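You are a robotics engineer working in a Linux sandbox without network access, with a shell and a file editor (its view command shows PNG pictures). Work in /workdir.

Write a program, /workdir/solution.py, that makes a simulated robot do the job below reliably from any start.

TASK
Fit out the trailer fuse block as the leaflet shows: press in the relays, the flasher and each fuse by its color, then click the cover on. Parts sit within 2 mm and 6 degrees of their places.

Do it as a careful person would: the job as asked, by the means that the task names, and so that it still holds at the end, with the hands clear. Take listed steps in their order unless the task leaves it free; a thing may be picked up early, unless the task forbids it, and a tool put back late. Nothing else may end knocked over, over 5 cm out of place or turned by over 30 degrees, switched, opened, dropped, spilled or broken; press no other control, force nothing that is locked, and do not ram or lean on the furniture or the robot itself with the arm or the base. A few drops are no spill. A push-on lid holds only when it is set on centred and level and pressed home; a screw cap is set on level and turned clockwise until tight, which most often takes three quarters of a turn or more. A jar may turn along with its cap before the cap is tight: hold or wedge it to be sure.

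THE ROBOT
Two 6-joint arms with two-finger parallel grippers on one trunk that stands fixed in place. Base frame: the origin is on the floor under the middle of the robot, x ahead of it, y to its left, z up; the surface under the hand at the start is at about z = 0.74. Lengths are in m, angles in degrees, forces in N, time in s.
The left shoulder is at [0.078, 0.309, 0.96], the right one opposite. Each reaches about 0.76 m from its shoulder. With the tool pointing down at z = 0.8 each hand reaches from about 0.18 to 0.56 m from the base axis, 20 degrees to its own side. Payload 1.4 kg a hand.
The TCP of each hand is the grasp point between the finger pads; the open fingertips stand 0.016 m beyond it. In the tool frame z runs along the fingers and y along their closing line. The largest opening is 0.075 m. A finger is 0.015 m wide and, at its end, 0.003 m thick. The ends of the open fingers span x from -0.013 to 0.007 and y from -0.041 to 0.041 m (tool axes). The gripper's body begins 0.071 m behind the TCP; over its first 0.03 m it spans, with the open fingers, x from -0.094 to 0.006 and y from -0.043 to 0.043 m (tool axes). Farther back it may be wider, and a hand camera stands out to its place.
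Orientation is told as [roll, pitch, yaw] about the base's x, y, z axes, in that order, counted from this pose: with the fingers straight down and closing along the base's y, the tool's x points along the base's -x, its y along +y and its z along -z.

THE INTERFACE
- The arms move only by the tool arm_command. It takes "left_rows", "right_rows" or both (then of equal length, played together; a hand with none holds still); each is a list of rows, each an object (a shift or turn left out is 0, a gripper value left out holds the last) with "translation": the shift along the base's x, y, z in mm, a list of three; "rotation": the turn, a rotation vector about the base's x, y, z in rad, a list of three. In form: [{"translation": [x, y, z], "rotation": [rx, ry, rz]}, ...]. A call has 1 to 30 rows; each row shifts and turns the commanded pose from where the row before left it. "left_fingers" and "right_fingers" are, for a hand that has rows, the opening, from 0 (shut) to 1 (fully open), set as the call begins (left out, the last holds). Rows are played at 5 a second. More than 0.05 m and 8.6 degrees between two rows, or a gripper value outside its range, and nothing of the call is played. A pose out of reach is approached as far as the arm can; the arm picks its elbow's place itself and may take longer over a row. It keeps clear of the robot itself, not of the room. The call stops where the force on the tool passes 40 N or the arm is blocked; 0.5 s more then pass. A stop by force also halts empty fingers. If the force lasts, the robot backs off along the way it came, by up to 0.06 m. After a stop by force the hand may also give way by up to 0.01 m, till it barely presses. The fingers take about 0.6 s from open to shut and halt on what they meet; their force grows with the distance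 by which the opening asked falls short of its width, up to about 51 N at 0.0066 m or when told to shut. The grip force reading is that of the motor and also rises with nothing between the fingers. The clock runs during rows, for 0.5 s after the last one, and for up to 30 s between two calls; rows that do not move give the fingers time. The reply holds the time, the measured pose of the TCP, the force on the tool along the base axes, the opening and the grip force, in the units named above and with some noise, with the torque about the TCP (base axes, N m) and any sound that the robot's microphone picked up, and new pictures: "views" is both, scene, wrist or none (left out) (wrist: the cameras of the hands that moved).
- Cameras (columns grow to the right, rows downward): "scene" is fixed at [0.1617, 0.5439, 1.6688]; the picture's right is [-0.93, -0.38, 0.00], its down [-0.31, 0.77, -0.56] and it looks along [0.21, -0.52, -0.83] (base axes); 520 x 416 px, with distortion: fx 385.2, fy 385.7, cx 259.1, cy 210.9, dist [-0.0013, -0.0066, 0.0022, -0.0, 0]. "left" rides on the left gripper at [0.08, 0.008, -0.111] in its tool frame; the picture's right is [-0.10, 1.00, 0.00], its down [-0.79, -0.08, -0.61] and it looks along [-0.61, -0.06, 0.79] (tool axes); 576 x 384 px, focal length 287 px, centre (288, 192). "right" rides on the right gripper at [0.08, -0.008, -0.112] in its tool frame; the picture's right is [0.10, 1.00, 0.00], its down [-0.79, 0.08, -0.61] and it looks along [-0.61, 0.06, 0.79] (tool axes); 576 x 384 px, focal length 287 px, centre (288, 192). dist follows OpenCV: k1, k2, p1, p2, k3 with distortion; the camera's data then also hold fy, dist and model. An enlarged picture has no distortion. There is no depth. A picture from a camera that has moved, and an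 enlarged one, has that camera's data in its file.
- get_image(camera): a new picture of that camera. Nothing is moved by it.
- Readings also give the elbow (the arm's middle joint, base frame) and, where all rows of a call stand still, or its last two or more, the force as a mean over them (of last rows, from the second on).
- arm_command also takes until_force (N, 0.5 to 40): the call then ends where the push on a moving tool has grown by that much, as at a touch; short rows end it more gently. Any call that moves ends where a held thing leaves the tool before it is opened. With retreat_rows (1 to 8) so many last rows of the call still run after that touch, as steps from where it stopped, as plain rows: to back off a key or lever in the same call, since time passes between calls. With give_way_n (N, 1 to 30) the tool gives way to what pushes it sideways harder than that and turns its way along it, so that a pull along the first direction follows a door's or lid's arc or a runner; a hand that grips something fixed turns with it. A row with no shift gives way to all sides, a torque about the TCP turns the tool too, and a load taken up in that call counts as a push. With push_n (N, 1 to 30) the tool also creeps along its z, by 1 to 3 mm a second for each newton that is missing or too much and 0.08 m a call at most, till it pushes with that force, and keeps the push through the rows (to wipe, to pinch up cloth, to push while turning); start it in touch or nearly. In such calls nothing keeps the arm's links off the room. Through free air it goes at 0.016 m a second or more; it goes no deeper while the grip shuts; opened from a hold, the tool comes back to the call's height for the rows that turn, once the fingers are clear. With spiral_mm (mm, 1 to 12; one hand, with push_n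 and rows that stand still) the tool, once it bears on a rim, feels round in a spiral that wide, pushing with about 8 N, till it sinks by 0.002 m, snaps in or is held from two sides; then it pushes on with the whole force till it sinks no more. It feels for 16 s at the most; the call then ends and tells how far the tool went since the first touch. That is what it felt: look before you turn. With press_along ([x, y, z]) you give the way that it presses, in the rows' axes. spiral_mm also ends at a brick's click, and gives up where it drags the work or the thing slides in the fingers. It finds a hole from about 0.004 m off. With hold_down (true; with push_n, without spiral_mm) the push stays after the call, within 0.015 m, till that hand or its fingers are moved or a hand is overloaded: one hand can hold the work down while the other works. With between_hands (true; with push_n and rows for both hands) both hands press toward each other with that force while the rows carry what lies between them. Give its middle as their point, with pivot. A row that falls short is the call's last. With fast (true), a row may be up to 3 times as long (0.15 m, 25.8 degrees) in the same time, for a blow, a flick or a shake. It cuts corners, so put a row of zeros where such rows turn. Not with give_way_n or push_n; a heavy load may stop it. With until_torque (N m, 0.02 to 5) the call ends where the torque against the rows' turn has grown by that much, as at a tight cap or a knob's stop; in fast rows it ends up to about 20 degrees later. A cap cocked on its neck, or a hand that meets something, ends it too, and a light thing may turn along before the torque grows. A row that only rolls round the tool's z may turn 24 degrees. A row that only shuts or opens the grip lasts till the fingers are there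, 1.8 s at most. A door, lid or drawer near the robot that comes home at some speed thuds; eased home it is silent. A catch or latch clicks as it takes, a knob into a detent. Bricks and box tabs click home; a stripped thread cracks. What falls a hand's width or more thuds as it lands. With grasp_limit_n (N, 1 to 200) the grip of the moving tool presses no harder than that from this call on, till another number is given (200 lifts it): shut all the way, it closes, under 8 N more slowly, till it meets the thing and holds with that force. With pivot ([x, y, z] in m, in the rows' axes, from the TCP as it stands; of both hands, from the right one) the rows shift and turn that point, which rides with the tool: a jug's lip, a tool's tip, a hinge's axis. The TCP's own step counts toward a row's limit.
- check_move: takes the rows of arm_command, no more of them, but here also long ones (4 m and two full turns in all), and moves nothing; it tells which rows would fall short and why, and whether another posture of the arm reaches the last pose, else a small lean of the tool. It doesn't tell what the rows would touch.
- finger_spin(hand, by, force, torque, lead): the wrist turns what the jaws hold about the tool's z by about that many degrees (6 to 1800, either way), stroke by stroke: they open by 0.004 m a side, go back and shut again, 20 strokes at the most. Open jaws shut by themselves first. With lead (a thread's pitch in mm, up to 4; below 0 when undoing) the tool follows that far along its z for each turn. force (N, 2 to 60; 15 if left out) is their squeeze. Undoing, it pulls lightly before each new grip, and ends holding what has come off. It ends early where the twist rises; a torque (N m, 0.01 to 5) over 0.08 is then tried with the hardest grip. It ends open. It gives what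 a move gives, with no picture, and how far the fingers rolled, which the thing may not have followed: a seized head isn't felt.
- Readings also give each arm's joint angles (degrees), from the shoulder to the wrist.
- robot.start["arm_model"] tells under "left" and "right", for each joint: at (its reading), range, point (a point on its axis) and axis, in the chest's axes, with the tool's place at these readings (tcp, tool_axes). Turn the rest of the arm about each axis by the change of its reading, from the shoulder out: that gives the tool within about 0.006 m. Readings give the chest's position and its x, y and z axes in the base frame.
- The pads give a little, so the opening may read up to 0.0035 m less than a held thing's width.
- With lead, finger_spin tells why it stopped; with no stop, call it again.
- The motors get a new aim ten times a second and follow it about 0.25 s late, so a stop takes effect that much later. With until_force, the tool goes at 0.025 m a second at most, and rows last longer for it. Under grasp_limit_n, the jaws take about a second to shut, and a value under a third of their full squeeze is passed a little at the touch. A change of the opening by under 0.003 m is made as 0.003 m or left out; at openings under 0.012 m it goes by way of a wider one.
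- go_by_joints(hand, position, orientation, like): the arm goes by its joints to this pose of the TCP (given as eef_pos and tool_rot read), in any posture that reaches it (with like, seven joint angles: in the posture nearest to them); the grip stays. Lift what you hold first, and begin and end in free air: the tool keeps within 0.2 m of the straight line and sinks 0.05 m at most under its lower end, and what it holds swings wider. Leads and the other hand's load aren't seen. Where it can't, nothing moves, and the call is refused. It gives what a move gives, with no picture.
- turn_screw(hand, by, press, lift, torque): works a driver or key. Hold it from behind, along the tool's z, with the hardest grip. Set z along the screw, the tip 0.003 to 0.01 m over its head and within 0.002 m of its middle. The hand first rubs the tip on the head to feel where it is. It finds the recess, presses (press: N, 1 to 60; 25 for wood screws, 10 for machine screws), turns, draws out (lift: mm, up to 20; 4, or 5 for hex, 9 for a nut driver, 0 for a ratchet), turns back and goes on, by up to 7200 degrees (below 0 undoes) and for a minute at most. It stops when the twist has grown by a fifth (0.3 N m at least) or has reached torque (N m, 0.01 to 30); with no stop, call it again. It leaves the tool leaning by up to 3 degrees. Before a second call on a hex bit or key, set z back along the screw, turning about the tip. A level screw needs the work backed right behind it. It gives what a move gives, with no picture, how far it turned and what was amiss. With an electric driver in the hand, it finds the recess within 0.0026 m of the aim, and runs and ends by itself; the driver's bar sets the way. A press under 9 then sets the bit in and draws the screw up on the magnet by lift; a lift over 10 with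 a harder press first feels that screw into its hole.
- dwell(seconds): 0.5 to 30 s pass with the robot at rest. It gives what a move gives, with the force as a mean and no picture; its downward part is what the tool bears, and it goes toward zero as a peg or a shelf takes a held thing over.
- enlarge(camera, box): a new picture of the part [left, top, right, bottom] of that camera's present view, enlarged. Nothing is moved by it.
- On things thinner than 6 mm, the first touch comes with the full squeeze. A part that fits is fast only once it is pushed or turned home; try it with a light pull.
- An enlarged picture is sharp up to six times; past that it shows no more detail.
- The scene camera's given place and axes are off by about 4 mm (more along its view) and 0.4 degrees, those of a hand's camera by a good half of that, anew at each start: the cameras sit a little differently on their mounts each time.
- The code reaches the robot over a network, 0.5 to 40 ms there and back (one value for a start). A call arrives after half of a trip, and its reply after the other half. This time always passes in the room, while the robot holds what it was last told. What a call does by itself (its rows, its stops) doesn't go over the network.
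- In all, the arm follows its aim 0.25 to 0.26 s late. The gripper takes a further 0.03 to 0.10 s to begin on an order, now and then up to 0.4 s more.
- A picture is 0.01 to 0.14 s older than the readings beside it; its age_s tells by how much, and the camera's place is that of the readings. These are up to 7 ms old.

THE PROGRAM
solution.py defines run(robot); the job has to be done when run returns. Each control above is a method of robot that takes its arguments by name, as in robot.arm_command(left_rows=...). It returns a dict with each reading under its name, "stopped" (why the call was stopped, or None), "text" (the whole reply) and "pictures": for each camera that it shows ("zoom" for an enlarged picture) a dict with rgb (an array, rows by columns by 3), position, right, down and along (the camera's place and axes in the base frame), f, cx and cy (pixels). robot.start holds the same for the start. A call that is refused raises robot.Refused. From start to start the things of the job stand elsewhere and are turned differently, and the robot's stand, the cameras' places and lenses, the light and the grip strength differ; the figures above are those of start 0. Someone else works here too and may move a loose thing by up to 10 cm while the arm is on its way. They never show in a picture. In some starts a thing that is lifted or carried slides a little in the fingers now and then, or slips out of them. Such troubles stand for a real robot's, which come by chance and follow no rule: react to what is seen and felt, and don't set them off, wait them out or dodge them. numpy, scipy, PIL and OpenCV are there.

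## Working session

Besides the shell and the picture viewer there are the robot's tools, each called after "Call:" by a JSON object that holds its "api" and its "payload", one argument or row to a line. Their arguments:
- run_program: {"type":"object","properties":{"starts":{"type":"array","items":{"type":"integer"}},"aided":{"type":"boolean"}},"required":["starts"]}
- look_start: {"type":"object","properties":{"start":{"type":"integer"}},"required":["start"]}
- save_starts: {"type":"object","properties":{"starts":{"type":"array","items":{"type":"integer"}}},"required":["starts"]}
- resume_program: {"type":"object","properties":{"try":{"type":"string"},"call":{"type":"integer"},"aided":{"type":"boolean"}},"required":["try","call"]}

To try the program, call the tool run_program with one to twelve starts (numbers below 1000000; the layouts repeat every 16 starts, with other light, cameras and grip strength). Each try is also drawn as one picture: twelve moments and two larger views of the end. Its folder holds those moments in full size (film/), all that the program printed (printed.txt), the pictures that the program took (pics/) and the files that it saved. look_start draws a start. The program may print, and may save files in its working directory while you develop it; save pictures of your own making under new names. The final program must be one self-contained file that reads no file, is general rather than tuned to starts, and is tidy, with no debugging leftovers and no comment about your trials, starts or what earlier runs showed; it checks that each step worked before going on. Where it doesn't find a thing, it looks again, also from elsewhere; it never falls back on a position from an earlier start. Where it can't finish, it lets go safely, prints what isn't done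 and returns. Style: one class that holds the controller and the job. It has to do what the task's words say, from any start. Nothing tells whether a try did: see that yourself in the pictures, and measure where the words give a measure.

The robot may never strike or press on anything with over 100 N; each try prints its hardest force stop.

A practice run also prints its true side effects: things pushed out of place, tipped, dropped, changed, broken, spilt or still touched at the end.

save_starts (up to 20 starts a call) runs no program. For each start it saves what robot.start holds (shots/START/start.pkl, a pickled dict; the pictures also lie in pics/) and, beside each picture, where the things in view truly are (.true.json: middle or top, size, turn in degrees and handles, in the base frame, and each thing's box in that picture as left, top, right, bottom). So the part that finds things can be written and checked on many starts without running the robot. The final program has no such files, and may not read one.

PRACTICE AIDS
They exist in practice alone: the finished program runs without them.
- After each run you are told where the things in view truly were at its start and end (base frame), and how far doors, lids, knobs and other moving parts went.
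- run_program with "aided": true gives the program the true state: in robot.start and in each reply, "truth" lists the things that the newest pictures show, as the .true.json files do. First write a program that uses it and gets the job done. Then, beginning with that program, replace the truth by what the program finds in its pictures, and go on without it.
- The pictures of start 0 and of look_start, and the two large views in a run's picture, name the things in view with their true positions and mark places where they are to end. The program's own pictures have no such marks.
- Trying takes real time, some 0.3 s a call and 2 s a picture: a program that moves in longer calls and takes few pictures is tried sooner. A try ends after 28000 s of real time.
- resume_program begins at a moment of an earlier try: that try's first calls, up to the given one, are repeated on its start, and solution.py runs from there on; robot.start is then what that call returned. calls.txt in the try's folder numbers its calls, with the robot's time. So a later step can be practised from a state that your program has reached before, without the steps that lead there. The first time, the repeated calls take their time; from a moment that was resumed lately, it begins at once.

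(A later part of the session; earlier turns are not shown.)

```bash
cd /workdir && wc -l src/*.py && grep -n "looks_like" -r src
```

```text
   218 src/a_geometry.py
   132 src/b_block.py
   103 src/c_room.py
    95 src/d_parts.py
   113 src/e_fit.py
   304 src/f_bench.py
   103 src/g_grasp.py
   334 src/m_core.py
    73 src/n_cal.py
   149 src/o_search.py
   201 src/p_plan.py
   396 src/q_act.py
    78 src/r_run.py
  2299 total
src/f_bench.py:190:def looks_like(view, part, T):
src/f_bench.py:230:    fits = [fit for fit in fits if fit and looks_like(view, part, fit.pose)]
src/f_bench.py:264:                                          and looks_like(view, part, T)), 3)
```

```bash
cd /workdir && cat src/f_bench.py && cat t77.py
```

```text
# ---------------------------------------------------------------- reading the bench

HUES = {"red": 0, "orange": 22, "yellow": 45, "green": 134, "blue": 223, "purple": 276}
STAND_EDGE = np.array([0.167, 0, 0.865])
RACK_HEIGHT, CELL = 0.018, 0.002
RACK_SIZES = ((0.048, 0.25, RACK_HEIGHT), (0.046, 0.19, RACK_HEIGHT))
CHART = (np.mgrid[-0.3:0.2:CELL, -0.54:0.54:CELL, 0:1].transpose(1, 2, 3, 0)[:, :, 0]
         + [0, 0, RACK_HEIGHT - BLOCK_HEIGHT])


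def disc(diameter):
    return cv2.getStructuringElement(cv2.MORPH_ELLIPSE, (int(diameter / CELL) | 1,) * 2)


def morph(mask, operation, diameter):
    return cv2.morphologyEx(mask.astype(np.uint8), operation, disc(diameter)) > 0


def past_stand(eyes, points):
    """Whether eyes see points of the bench past the upper front edge of the robot's stand."""
    sight, edge = eyes - points, STAND_EDGE - points
    return (eyes[..., 0] > STAND_EDGE[0]) | (sight[..., 0] * edge[..., 2] > sight[..., 2] * edge[..., 0])


def unhidden(view, points):
    """Whether points of the base frame are in the picture and not behind the stand or a screen."""
    towards = unit(view.camera[:3, 3] - points)
    seen = in_picture(view, project(view, points), 2) & past_stand(view.camera[:3, 3], points)
    for planes in screens_in(view, np.eye(4)):
        seen[seen] = ~pierced(planes, points[seen], towards[seen])
    return seen


def well_placed(uv):
    """Whether pixels of a wide view lie inside it and beside the open fingers."""
    aside = abs(uv[..., 0] - 288)
    return (aside < 255) & (uv[..., 1] > 25) & (uv[..., 1] < np.where(aside > 190, 250, 150))


def colours(rgb, white):
    """Hue, saturation and value, with the table's top as white."""
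    return np.moveaxis(cv2.cvtColor((rgb / white).astype(np.float32), cv2.COLOR_RGB2HSV), -1, 0)


def hue_distance(hue, name):
    return abs((hue - HUES[name] + 180) % 360 - 180)


def has_hue(hue, saturation, name, least, leeway=1.0):
    """Orange has to be more vivid than the racks' wood."""
    return ((hue_distance(hue, name) < leeway * (12 if HUES[name] < 90 else 24))
            & (saturation > (0.59 if name == "orange" else least)))


def chart_view(view, block):
    """The bench as seen from above, cell by cell, with the steepness of the view on each cell."""
    points = at(block, CHART)
    seen = morph(unhidden(view, points.reshape(-1, 3)).reshape(points.shape[:2]), cv2.MORPH_ERODE, 0.016)
    steep = seen * unit(view.camera[:3, 3] - points)[..., 2]
    rgb = sample(cv2.GaussianBlur(view.rgb.astype(np.float32), (0, 0), 0.8), project(view, points)) + 3
    near = rgb[(steep > 0.5) & (abs(CHART[..., 0] + 0.065) < 0.14) & (abs(CHART[..., 1]) < 0.43) & ~ON_BOARD]
    white = view.white
    if len(near) > 500:
        near = near[near[:, 1] >= np.percentile(near[:, 1], 30)]
        warmth = near[:, 0] / near[:, 1]
        white = np.median(near[warmth <= np.median(warmth)], axis=0)
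    hue, saturation, value = colours(rgb, white)
    return SimpleNamespace(steep=steep, white=white, hue=hue, saturation=saturation, value=value,
                           wood=(abs(hue - 25) < 12) & (saturation > 0.27) & (saturation < 0.58) & (value > 0.72),
                           bare=(saturation < 0.09) & (value > 0.55) & (value < 1.25))


ON_BOARD = (abs(CHART[..., 0]) < 0.074) & (abs(CHART[..., 1]) < 0.132)


def blurred(cells, width):
    return cv2.GaussianBlur(cells.astype(np.float32), (0, 0), width / CELL)


def signs_of(part, seen):
    """How much each cell of a chart looks like the part."""
    if part.shape is FUSE:
        return (has_hue(seen.hue, seen.saturation, part.colour, 0.45)
                & (seen.value > (0.75 if part.colour == "orange" else 0.3)))
    if part.shape is FLASHER:
        level = np.log(seen.value + 0.05)
        return 3 * abs(level - blurred(level, 0.006)) * (seen.saturation < 0.45) * ~seen.wood
    if part.shape is COVER:
        return morph((seen.value < 0.8) & (seen.saturation < 0.3), cv2.MORPH_OPEN, 0.03)
    around = cv2.morphologyEx(seen.value, cv2.MORPH_CLOSE, np.ones((int(0.05 / CELL) | 1,) * 2))
    return (np.clip((0.65 - (seen.value + 0.03) / (around + 0.03)) / 0.3, 0, 1)
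            * (seen.saturation < 0.4) * (seen.value < 0.65))


def merged(charts, layers):
    """The mean of one layer of each chart, in which the steep views count most."""
    weights = [seen.steep ** 6 for seen in charts]
    return sum(w * layer for w, layer in zip(weights, layers)) / np.maximum(sum(weights), 0.1)


def spots(part, charts, taken):
    """The places on the charts that look a little like the part, the likeliest first."""
    bench = blurred(merged(charts, [seen.bare | seen.wood for seen in charts]), 0.025)
    signs = merged(charts, [signs_of(part, seen) for seen in charts]) * np.where(taken, 0.25, 1)
    score = (blurred(signs, 0.04 if part.shape is COVER else 0.009)
             * np.clip(bench / 0.5, 0.2, 1) ** (part.shape is not COVER))
    top = (score > 0.025) & (score == cv2.dilate(score, disc(0.045))) & (abs(CHART[..., 0] + 0.05) < 0.2)
    return CHART[top][np.argsort(-score[top])]


def find_racks(wood, block):
    """Boxes where the racks' outlines cover the most of the chart's votes for wood."""
    wood, racks = np.where(ON_BOARD, -1, wood).astype(np.float32), []
    for size in RACK_SIZES:
        span = np.mgrid[-70:71, -70:71, 0:1].transpose(1, 2, 3, 0)[:, :, 0] * CELL
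        best = (0,)
        for angle in range(-90, 90, 2):
            cover = cv2.filter2D(wood, -1, (box_distance(box(turn("z", angle), size), span) < 0).astype(np.float32))
            best = max(best, (cover.max(), angle, np.unravel_index(cover.argmax(), cover.shape)))
        if best[0] > 0.2 * size[0] * size[1] / CELL ** 2:
            racks.append(box(block @ shift(*CHART[best[2]]) @ shift(z=-RACK_HEIGHT / 2) @ turn("z", best[1]), size))
            wood[box_distance(racks[-1], at(block, CHART)) < 0.005] = -1
    return racks


LEAFLET_FEET = np.array([shift(x, 0.24, -BLOCK_HEIGHT) @ turn("z", angle)
                         for x in np.arange(0.04, 0.2, 0.004) for angle in range(-20, 21, 2)])


def leaflet_votes(view, block):
    """For each pose that the leaflet's foot may have, how much of it has bare table before it and paper behind."""
    probes = np.mgrid[-0.012:0.0121:0.008, -0.18:0.181:0.01, 0:1].reshape(3, -1).T
    points = placed(block @ LEAFLET_FEET, probes)
    red = np.log(sample(view.rgb[..., 0].astype(np.float32), project(view, points)) + 5).reshape(len(points), 4, -1)
    seen = unhidden(view, points.reshape(-1, 3)).reshape(red.shape).all(1)
    step = red[:, 2] - red[:, :2].max(1) - abs(red[:, 0] - red[:, 1])
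    return (np.clip(step / 0.1, 0, 1) * seen).sum(1)


def attitudes(shape, whole=False):
    """The ways in which a part can rest on a flat top; those that look alike only once, unless whole."""
    spins = range(0, 360 if whole or shape is RELAY else 180, 30 if shape is FLASHER else 90)
    lying = [turn("x", 90) @ turn("z", spin) for spin in spins] * (shape is not COVER)
    return (lying + [np.eye(4)] * (shape is RELAY or shape is COVER)
            + [turn("x", 180)] * (shape is RELAY or shape is FLASHER))


def steady(shape, T):
    """Whether a part would be laid down in this attitude: not on its head, nor a fuse on its edge."""
    return abs(T[2, 1]) > 0.5 if shape is FUSE else T[2, 2] > -0.5


def resting(shape, attitude, level):
    """The pose with this attitude whose middle lies over the origin and whose lowest point is at the level."""
    T = attitude @ shift(*-shape.middle)
    return shift(z=level - at(T, shape.corners)[:, 2].min()) @ T


def may_carry(top, point, tops):
    """Whether a point lies over this top and over none of the others, as far as their places are known."""
    return all(beside_box(one, point) * (1 if one is top else -1) < 0.01 for one in tops)


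def settled(shape, T, tops):
    """The pose nearest to T in which the part lies on one of the tops or is plugged into it. The cover may lean."""
    if shape is COVER and clearance_of(shape, T, tops) < 0.02:
        return T
    up, middle = T[2, :3], at(T, shape.middle)
    flat = unit(up * [1, 1, 0] if shape is FLASHER and abs(up[2]) < 0.7 else np.where(abs(up) == abs(up).max(), up, 0))
    attitude = pose(T[:3, :3] @ rot(np.cross(flat, up)))
    under = [top for top in tops + [TABLE] if may_carry(top, middle, tops)] or [TABLE]
    rests = [resting(shape, attitude, top.top) for top in under]
    rests += [shift(z=top.top) @ attitude for top in under if top is not TABLE and flat[2] > 0.5]
    return shift(*middle[:2]) @ min(rests, key=lambda rest: abs(rest[2, 3] - T[2, 3]))


def along_ray(view, shape, T, height):
    """Moves a pose along the camera's ray through it until the shape's middle is at this height."""
    middle = at(T, shape.middle)
    return shift(*on_plane(view, project(view, middle), height) - middle) @ T


def in_frame(T, doubt):
    """A covariance along the base's axes, as one along the axes of T."""
    R = np.kron(np.eye(2), T[:3, :3])
    return R.T @ doubt @ R


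def looks_like(view, part, T):
    """Whether the picture has the part's colour within its body."""
    shape = part.shape
    grid = np.mgrid[-1:1:5j, -1:1:5j, -1:1:5j].reshape(3, -1).T
    points = at(T, shape.middle + grid * np.r_[0.55 * shape.corners.max(0)[:2], 0.6 * shape.middle[2]])
    points = points[unhidden(view, points)]
    if len(points) < 10:
        return False
    hue, saturation, value = colours(sample(view.rgb, project(view, points))[None] + 3.0, view.white)[:, 0]
    if shape is FUSE:
        lit = np.angle(((saturation * value) ** 3 * np.exp(1j * np.radians(hue))).sum(), deg=True)
        return (part.colour == min(HUES, key=lambda name: hue_distance(lit, name))
                and has_hue(hue, saturation, part.colour, 0.3, 1.35).mean() > 0.5)
    return np.median(saturation) < 0.4 and (shape is not RELAY or np.percentile(value, 35) < 0.6)


def stripe_shown(view, T):
    """How much brighter a relay's head is at its stripe than at its other three sides, if the head is seen."""
    line = np.linspace([-10, -9, 26.6], [-10, 9, 26.6], 9) * MM
    points = [at(T @ turn("z", spin), line) for spin in (0, 90, 180, 270)]
    if T[:3, 2] @ unit(view.camera[:3, 3] - points[0][4]) < 0.2:
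        return 0.0
    light = [np.percentile(sample(view.rgb, project(view, p[shown])).mean(1), 30) if shown.sum() > 3 else np.nan
             for p in points for shown in [unhidden(view, p)]]
    return float(np.clip(np.nan_to_num(np.log((light[0] + 10) / (np.fmax.reduce(light[1:]) + 10))), -1, 1))


def base_shown(view, T):
    """How much darker a flasher is round its base than round its head."""
    angle = np.arctan2(*at(inv(T), view.camera[:3, 3])[1::-1]) + np.linspace(-1, 1, 15)
    rings = [at(T, np.c_[r * np.cos(angle), r * np.sin(angle), 0 * angle + z] * MM) for r, z in ((15.2, 1.3), (14, 28))]
    shown = unhidden(view, rings[0]) & unhidden(view, rings[1])
    base, head = (sample(view.rgb, project(view, ring)).mean(1) + 10 for ring in rings)
    return float(np.clip(np.median(np.log(head / base)[shown]), -1, 1)) if shown.sum() > 3 else 0.0


def best_fit(view, part, tries):
    """Fits the part from each (start, expected pose, doubt) and keeps the fit that explains the picture best."""
    reaches = (4, 2, 1.5, 1) if part.shape is COVER else (2, 1.5, 1, 0.6)
    fits = [fit_shape(view, part.shape, start, doubt, home, reaches) for start, home, doubt in tries]
    fits = [fit for fit in fits if fit and looks_like(view, part, fit.pose)]
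    for fit in fits:
        count = len(fit.hits)
        marks = stripe_shown if part.shape is RELAY else base_shown if part.shape is FLASHER else None
        fit.rating = ((fit.hits - 0.2).sum() / np.sqrt(count * (count + 30)) / 0.8 - 0.004 * fit.strain
                      + (0.1 * marks(view, fit.pose) if marks else 0))
    return max(fits, key=lambda fit: fit.rating, default=None)


def rests_in(view, shape, point, reach):
    """How a part may rest near a point: (its pose over the origin, the top under it, whether that is usual)."""
    rests = []
    for top in [TABLE] + [one for one in view.tops if beside_box(one, point) < reach]:
        rests += [(resting(shape, T, top.top), top,
                   top is TABLE and steady(shape, T) and (T[2, 2] < 0.5 or shape is COVER)) for T in attitudes(shape)]
        if top is not TABLE and (top is not view.tops[-1] or np.linalg.norm(point - view.seat) < reach + 0.02):
            rests.append((shift(z=top.top), top, True))
    return rests


def recognise(view, part, point, reach):
    """The best fit of a part that rests, in any attitude, near a point of the picture.

    An outline changes as it slides far over the picture, so a wide search is repeated from its result."""
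    shape, found, fits = part.shape, {True: [], False: []}, []
    yaws = range(0, 180, 3) if shape is COVER else range(0, 360, 12)
    for rest, top, usual in rests_in(view, shape, point, reach):
        height = at(rest, shape.middle)[2]
        place = shift(*on_plane(view, project(view, point), height)[:2])
        matches = match_outline(view, shape, [place @ turn("z", yaw) @ rest for yaw in yaws], reach)
        matches = ((score, along_ray(view, shape, T, height))
                   for score, T in sorted(matches, key=lambda match: -match[0]))
        found[usual] += itertools.islice(((score, T) for score, T in matches
                                          if may_carry(top, at(T, shape.middle), view.tops)
                                          and looks_like(view, part, T)), 3)
    for usual, matches in found.items():
        starts = [T for _, T in sorted(matches, key=lambda match: -match[0])[:8 if usual else 4]]
        fit = best_fit(view, part, [(T, T, in_frame(T, doubt_of((4, 4, 3), (4, 4, 10)))) for T in starts])
        if fit:
            fit.rating -= 0.1 * (not usual)
            fits.append(fit)
    best = max(fits, key=lambda one: one.rating, default=None)
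    again = best and reach > 0.04 and recognise(view, part, at(best.pose, shape.middle), reach / 2)
    return again if again and again.rating > best.rating else best


def recognise_fallen(view, cover):
    """The best fit of the cover under the place where it was last seen; it may lean on the block there."""
    guesses = [shift(*cover.last_seen[:2, 3])
               @ resting(COVER, turn("z", yaw_of(cover.last_seen) + yaw) @ turn("x", roll) @ turn("y", pitch),
                         TABLE_Z + lift)
               for yaw, roll, pitch, lift in itertools.product(range(-15, 16, 5), range(-21, 22, 7), range(-20, 21, 10),
                                                               (0, 0.02, 0.04))]
    matches = sorted(match_outline(view, COVER, guesses, 0.04), key=lambda match: -match[0])
    return best_fit(view, cover, [(T, T, doubt_of(10, 6)) for _, T in matches[:16]])


def track(view, part, T, doubt, reach):
    """The best fit of a part that is expected at the pose T, with a covariance along its own axes.

    With a wide reach, the part may also prove to be spun about its axis."""
    shape = part.shape
    variances, axes = np.linalg.eigh(doubt[3:, 3:] * np.outer(*[[1, 1, shape is not FLASHER]] * 2))
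    steps = np.arange(-2, 2.1, 0.5) if variances[2] > np.radians(2.5) ** 2 else [0]
    tilts = [shift(*shape.middle) @ pose(rot(axes[:, 2] * np.sqrt(variances[2]) * k)) @ shift(*-shape.middle)
             for k in steps]
    matches = sorted(match_outline(view, shape, [T @ tilt for tilt in tilts], reach), key=lambda match: -match[0])
    starts = [start for _, start in matches[:2]]
    fit = best_fit(view, part, [(start, T, doubt) for start in starts + [T]])
    angles = ((90, 180, 270) if shape is RELAY
              else [*range(-75, -10, 15), *range(15, 91, 15)] if shape is FLASHER else ())
    spins = [turn("z", angle) for angle in angles if reach > 0.006]
    spun = best_fit(view, part, [((fit.pose if fit else starts[0]) @ spin, T @ spin, in_frame(spin, doubt))
                                 for spin in spins])
    return spun if spun and (not fit or spun.rating > fit.rating + 0.04) else fit
"""relay recognition over archived views with variants of looks_like"""
from dbg import *
import job,glob,re
old=job.looks_like
def make(wide,pc,lim):
    def f(view,part,T):
        if old(view,part,T): return True
        shape=part.shape
        if T[2,2]<.9: return False
        grid=np.mgrid[-1:1:5j,-1:1:5j,-1:1:5j].reshape(3,-1).T
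        points=at(T,shape.middle+grid*np.r_[wide*shape.corners.max(0)[:2],.6*shape.middle[2]]); points=points[unhidden(view,points)]
        if len(points)<10: return False
        h,s,v=colours(sample(view.rgb,project(view,points))[None]+3.0,view.white)[:,0]
        return np.median(s)<.4 and np.percentile(v,pc)<lim
    return f
def make2(wide,pc,lim):
    def f(view,part,T):
        shape=part.shape
        grid=np.mgrid[-1:1:5j,-1:1:5j,-1:1:5j].reshape(3,-1).T
        points=at(T,shape.middle+grid*np.r_[wide*shape.corners.max(0)[:2],.6*shape.middle[2]]); points=points[unhidden(view,points)]
        if len(points)<10: return False
        h,s,v=colours(sample(view.rgb,project(view,points))[None]+3.0,view.white)[:,0]
        return np.median(s)<.4 and np.percentile(v,pc)<lim
    return f
VAR=[old,make(.8,20,.75),make2(.8,25,.68)]
part=parts_list()[0]; tot=np.zeros((len(VAR),3),int); t0=time.time()
for d in sorted(glob.glob('runs/060*')+glob.glob('runs/059*')+glob.glob('runs/053*')+glob.glob('runs/04[2-8]*'),reverse=True)[int(sys.argv[1])::2]:
    if time.time()-t0>500: break
    try: V={v.call:v for v in load(d+'/views.pkl') if v.who=='identify' and v.shape is RELAY}
    except Exception: continue
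    last=None
    for l in open(d+'/trace.txt'):
        m=re.match(r'#(\d+) \S+ identify \w+ relay \w+ \[(.*?)\]',l)
        if not m or int(m[1]) not in V: continue
        v=V[int(m[1])]; pt=np.array(m[2].split(),float); reach=.045 if last==m[2] else .022; last=m[2]
        tr=[np.array(t['centre']) for t in v.truth or [] if 'relay' in t['name']]; res=[]
        for k,f in enumerate(VAR):
            job.looks_like=f; fit=recognise(v,part,pt,reach)
            r=0 if not fit or fit.rating<CONVINCING else 1 if any(np.linalg.norm(at(fit.pose,RELAY.middle)-c)<.019 for c in tr) else 2
            tot[k,r]+=1; res.append((r,fit and round(float(fit.rating),2)))
        if len({r for r,_ in res})>1: print(d[5:],m[1],res,flush=True)
        [vars(v).pop(k,None) for k in('tones','edge_maps','rgb') if hasattr(v,'jpg')]
print(tot)
```

```bash
cd /workdir && cat src/o_search.py && cat ed.py && cat src/r_run.py
```

```text
    # ------------------------------------------------------------ finding the parts

    def survey(self, near=None, skew=0):
        """Looks over the bench from above, or over the part of it near a point. Gives the views and their charts."""
        cells = at(self.block, np.mgrid[-0.24:0.13:0.02, -0.46:0.47:0.02, -BLOCK_HEIGHT:0:1].reshape(3, -1).T)
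        cells = cells[(cells[:, 0] > 0.17) & (near is None or np.linalg.norm((cells - near)[:, :2], axis=1) < 0.14)]
        poses = np.array([tool_pose((x, y, z), yaw + skew, lean) for x, y, z, yaw, lean in itertools.product(
            np.arange(0.25, 0.56, 0.05), np.arange(-0.6, 0.41, 0.1), (0.93, 0.99), range(-50, 51, 25), (-25, -10, 5))])
        options, shown = [], []
        for hand, arm in self.arms.items():
            ok = (joint_room(self.solve(hand, poses)) > 6) & (poses[:, 1, 3] * SIDE[hand] < 0.15)
            ok[ok] = clearance(hand, poses[ok], hand_balls(WIDEST), self.fixtures()) > 0.03
            for T in poses[ok]:
                view = SimpleNamespace(camera=T @ arm.mount, f=FOCAL, centre=PICTURE / 2)
                options.append((hand, T))
                shown.append((well_placed(project(view, cells)) & past_stand(view.camera[:3, 3], cells))
                             * np.clip((unit(view.camera[:3, 3] - cells)[:, 2] - 0.65) / 0.2, 0, 1))
        shown, covered, views = np.array(shown), np.zeros(len(cells)), []
        for _ in range(14):
            gain = np.maximum(shown - covered, 0).sum(1)
            if gain.max() < 0.012 * len(cells) + 3:
                break
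            here = {hand: self.tool(hand)[:3, 3] for hand in HANDS}
            best = (gain / [1 + 2 * np.linalg.norm(T[:3, 3] - here[hand]) for hand, T in options]).argmax()
            hand, T = options[best]
            if self.travel(hand, T, WIDEST):
                views.append(self.look(hand))
                covered = np.maximum(covered, shown[best])
            shown[best] = 0
        charts = [chart_view(view, self.block) for view in views]
        for hand, arm in self.arms.items():
            whites = [seen.white for view, seen in zip(views, charts) if view.hand == hand]
            arm.white = np.median(whites, axis=0) if whites else arm.white
        return views, charts

    def learn_bench(self, skew=0):
        """Finds the racks, the leaflet and the loose parts, whatever was known of them before."""
        views, charts = self.survey(skew=skew)
        loose = [part for part in self.parts if not part.seated]
        for part in loose:
            part.pose = None
        self.racks = find_racks(merged(charts, [np.where(seen.wood, 1, -0.5 * seen.bare) for seen in charts]),
                                self.block)
        votes = sum(leaflet_votes(view, self.block) for view in views)
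        self.leaflet = self.block @ LEAFLET_FEET[votes.argmax()] if votes.max() > 25 else None
        self.trace("bench", [mm(inv(self.block) @ r.pose) for r in self.racks], votes.max(), mm(LEAFLET_FEET[votes.argmax()]))
        self.follow_leads(loose, charts, 8)

    def search(self, part):
        """Looks for a part near where it was last seen, then all over the bench from other places."""
        near = None if part.last_seen is None else part.last_seen[:3, 3]
        for k, skew in enumerate((0, 12, -12, 25)):
            views, charts = self.survey(None if k else near, skew)
            if part.shape is COVER and near is not None:
                fits = [recognise_fallen(view, part) for view in views
                        if unhidden(view, near[None] * [1, 1, 0] + 0.8 * UP)[0]]
                fit = max(filter(None, fits), key=lambda one: one.rating, default=None)
                self.trace("fallen", [round(f.rating, 2) for f in fits if f], fit and mm(fit.pose))
                if fit and fit.rating > CONVINCING + 0.1:
                    part.pose = part.last_seen = fit.pose
                    return
            self.follow_leads([part], charts, 10 if k or near is None else 4, k + 1)
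            if part.pose is not None:
                return
        raise LookupError(f"the {part.name} is nowhere to be seen")

    def follow_leads(self, parts, charts, most, variety=0):
        """Looks closely at the likeliest places of each missing part, until it is found."""
        for part in sorted(parts, key=lambda one: [one.shape is s for s in (FLASHER, RELAY, FUSE)]):
            for k, lead in enumerate(self.leads(part, charts)[:most] if charts else ()):
                if self.examine(part, lead, variety + k):
                    break

    def viewpoint(self, target, distance, variety=0):
        """The hand and its pose that look down on the target most steeply, the present pose if that will do."""
        choices = np.array(list(itertools.product(distance + np.arange(4) * 0.05, range(-90, 91, 15),
                                                  range(-25, 36, 12))))
        best = (np.inf, None, None)
        for hand, arm in self.arms.items():
            now = self.tool(hand)
            poses = np.array([self.view_pose(hand, target, *choice, row=95) for choice in choices] + [now])
            way = (poses @ arm.mount)[:, :3, 3] - target
            cost = (5 * abs(0.92 - unit(way)[:, 2]) + 5 * abs(np.linalg.norm(way, axis=1) - distance)
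                    + np.r_[0.45 + abs(choices[:, 1] - 40 * np.sin(2 * variety)) / 200, variety % 3 == 2]
                    + np.linalg.norm(poses[:, :3, 3] - now[:3, 3], axis=1))
            view = SimpleNamespace(camera=now @ arm.mount, f=FOCAL, centre=PICTURE / 2)
            ok = ((joint_room(self.solve(hand, poses)) > 5) & (arm.load is None)
                  & past_stand(target + way, target - 0.03))
            ok[-1] &= well_placed(project(view, target + np.array([[-1, -1, 0], [-1, 1, 0], [1, -1, 0], [1, 1, 0]])
                                          * (distance - 0.1) / 3)).all()
            ok[ok] = clearance(hand, poses[ok], hand_balls(WIDEST), [TABLE] + self.obstacles()) > 0.02
            if ok.any() and cost[ok].min() < best[0]:
                best = cost[ok].min(), hand, poses[ok][cost[ok].argmin()]
        return best[1:]

    def look_for(self, hand, part, point, reach, block=None):
        """A picture that frames a part near a point, and knows what else may hide it."""
        block = self.block if block is None else block
        size = np.linalg.norm(part.shape.corners - part.shape.middle, axis=1).max()
        distance = np.linalg.norm((self.tool(hand) @ self.arms[hand].mount)[:3, 3] - point)
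        view = self.look(hand, point, min(6, 0.6 * distance / (size + reach)))
        if part.shape is not COVER:
            view.tops, view.seat = self.racks + [block_box(block)], at(block @ part.seat, [0, 0, 0])
            view.screens += [(block @ one.seat if one.seated else one.pose, body_of(one.shape))
                             for one in self.parts
                             if one is not part and one.pose is not None and one.shape is not COVER]
        return view

    def tops(self):
        return self.racks + [block_box(self.block)]

    def identify(self, hand, part, point, reach):
        """Notes the part's pose if the hand's camera shows it resting near the point."""
        view = self.look_for(hand, part, point, reach)
        fit = recognise(view, part, point, reach)
        view.fit = fit  # trace
        self.trace("identify", part.name, hand, point.round(3), fit and (round(fit.rating, 2), mm(fit.pose)))
        if not fit or fit.rating < CONVINCING or self.claimed(part, at(fit.pose, part.shape.middle)):
            return False
        part.pose, part.last_seen = settled(part.shape, fit.pose, self.tops()), fit.pose
        return True

    def claimed(self, part, point):
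        """Whether another part is known to be at this point, or the block, whose outline is like the cover's."""
        if part.shape is COVER:
            return beside_box(block_box(self.block), point) < 0.03
        return any(np.linalg.norm((point - at(one.pose, one.shape.middle))[:2])
                   < (0.012 if one.shape is FUSE else 0.024)
                   for one in self.parts if one is not part and one.pose is not None and one.shape is not COVER)

    def leads(self, part, charts):
        """The likeliest places of the part on the charts."""
        boxes = [one for one in self.obstacles(but=part)
                 if part.shape is FLASHER or not any(one is rack for rack in self.racks)]
        taken = np.any([box_distance(one, at(self.block, CHART)) < 0.012 for one in boxes], axis=0)
        return [point for point in at(self.block, spots(part, charts, taken)) if not self.claimed(part, point)]

    def examine(self, part, point, variety=0):
        """Looks from close by whether the part is near a point."""
        hand, T = self.viewpoint(point, 0.36 if part.shape is COVER else 0.22, variety)
        if hand is None or not (np.allclose(T, self.tool(hand)) or self.travel(hand, T, WIDEST)):
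            return False
        if part.shape is COVER:
            return self.identify(hand, part, point, 0.07)
        near = [lead for lead in self.leads(part, [chart_view(self.look(hand), self.block)])
                if np.linalg.norm((lead - point)[:2]) < 0.045]
        reaches = (0.022, 0.045) if part.shape is RELAY else (0.022,)       # a relay's shadow is as dark as the relay
        return any(self.identify(hand, part, near[0] if near else point, reach) for reach in reaches)
def sub(f,a,b,n=1):
    f='/workdir/src/'+f+'.py'; s=open(f).read(); assert s.count(a)>=1,(f,a); assert n==0 or s.count(a)==1,('many',f,a); open(f,'w').write(s.replace(a,b))
def span(f,a,b,new):
    """replaces from the start of a up to the start of b"""
    f='/workdir/src/'+f+'.py'; s=open(f).read(); i=s.index(a); k=s.index(b,i) if b else len(s); open(f,'w').write(s[:i]+new+s[k:])

    # ------------------------------------------------------------ the whole job

    def step(self, part):
        """Takes the part one step nearer to its seat, from wherever it is."""
        hand = self.holder(part)
        if hand is None:
            if part.pose is None:
                self.search(part)
            return self.pick(part)
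        self.check_hold(hand)
        arm, meeting = self.arms[hand], (np.inf,)
        if hand == "right":
            spins = np.array(twins(part.shape, np.eye(4)))
            costs, openings = self.stance_costs(hand, part, self.block @ part.seat @ spins @ inv(arm.held),
                                                np.full(len(spins), arm.width))
            self.trace("seating", costs.round(1), openings)
            if costs.min() < np.inf and arm.held[2, 2] < -0.45 and arm.attempts < 2:
                arm.attempts += 1
                return self.press_in(part, spins[costs.argmin()], openings[costs.argmin()])
        elif part.shape is not COVER and arm.attempts < 4:
            meeting = self.plan_meeting(part, arm.held, arm.width, self.seat_costs(part), self.giving_poses(part))
            self.trace("meeting", round(meeting[0], 1), meeting[2] is not None and (part.shape.grasps.names[meeting[2]], mm(meeting[1] @ DOWN)))
        if meeting[0] > STAGING:
            cost, *staging = self.plan_staging(hand, part, arm.held, arm.width, self.router(part))
            self.trace("staging", cost, staging[0] is not None and mm(staging[0]))
            if cost + STAGING - 4 <= meeting[0]:
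                shun(part, arm.grasp, 0.3 if np.isfinite(cost) else 2)
                return self.set_down(hand, part, *(staging if np.isfinite(cost) else self.plan_laying(hand, part)))
        arm.attempts += 1
        self.hand_over(part, *meeting[1:])

    def fit(self, part):
        """Goes on until the part is seated. After many setbacks, the whole bench is looked at anew."""
        setbacks = 0
        for attempt in range(30):
            if setbacks >= 6 and not self.holder(part):
                setbacks = 0
                self.learn_bench(skew=10 * (-1) ** attempt)
            try:
                self.step(part)
            except (Setback, ValueError) as setback:
                setbacks += 1
                print(f"{part.name}: {setback}")
                self.trace("SETBACK", part.name, setback)
            if part.seated:
                return
        raise LookupError(f"the {part.name} could not be fitted")

    def get_ready(self):
        """Finds the block, calibrates both arms on it and surveys the bench."""
        self.follow("left", self.swing("left", self.tool("left"), REST["left"]), opening=WIDEST)
        if not self.find_the_block():
            raise LookupError("the fuse block is nowhere to be seen")
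        for hand in ("right", "left"):
            if not self.learn_arm(hand):
                raise LookupError(f"the {hand} hand's camera doesn't show the block well enough")
        self.learn_bench()

    def clear_hands(self):
        """Lays down what a hand still holds, and takes both hands off the bench."""
        for hand, arm in self.arms.items():
            if arm.load:
                with contextlib.suppress(Setback, ValueError):
                    self.set_down(hand, arm.load, *self.plan_laying(hand, arm.load))
            if self.block is not None:
                self.travel(hand, REST[hand])

    def run(self):
        try:
            self.get_ready()
            for part in self.parts:
                self.fit(part)
        except (LookupError, ValueError, self.robot.Refused) as failure:
            print(f"Stopped: {failure}.")
        self.clear_hands()
        missing = [part.name for part in self.parts if not part.seated]
        print(f"Not fitted: {', '.join(missing)}." if missing else "All parts are pressed in and the cover is on.")
```

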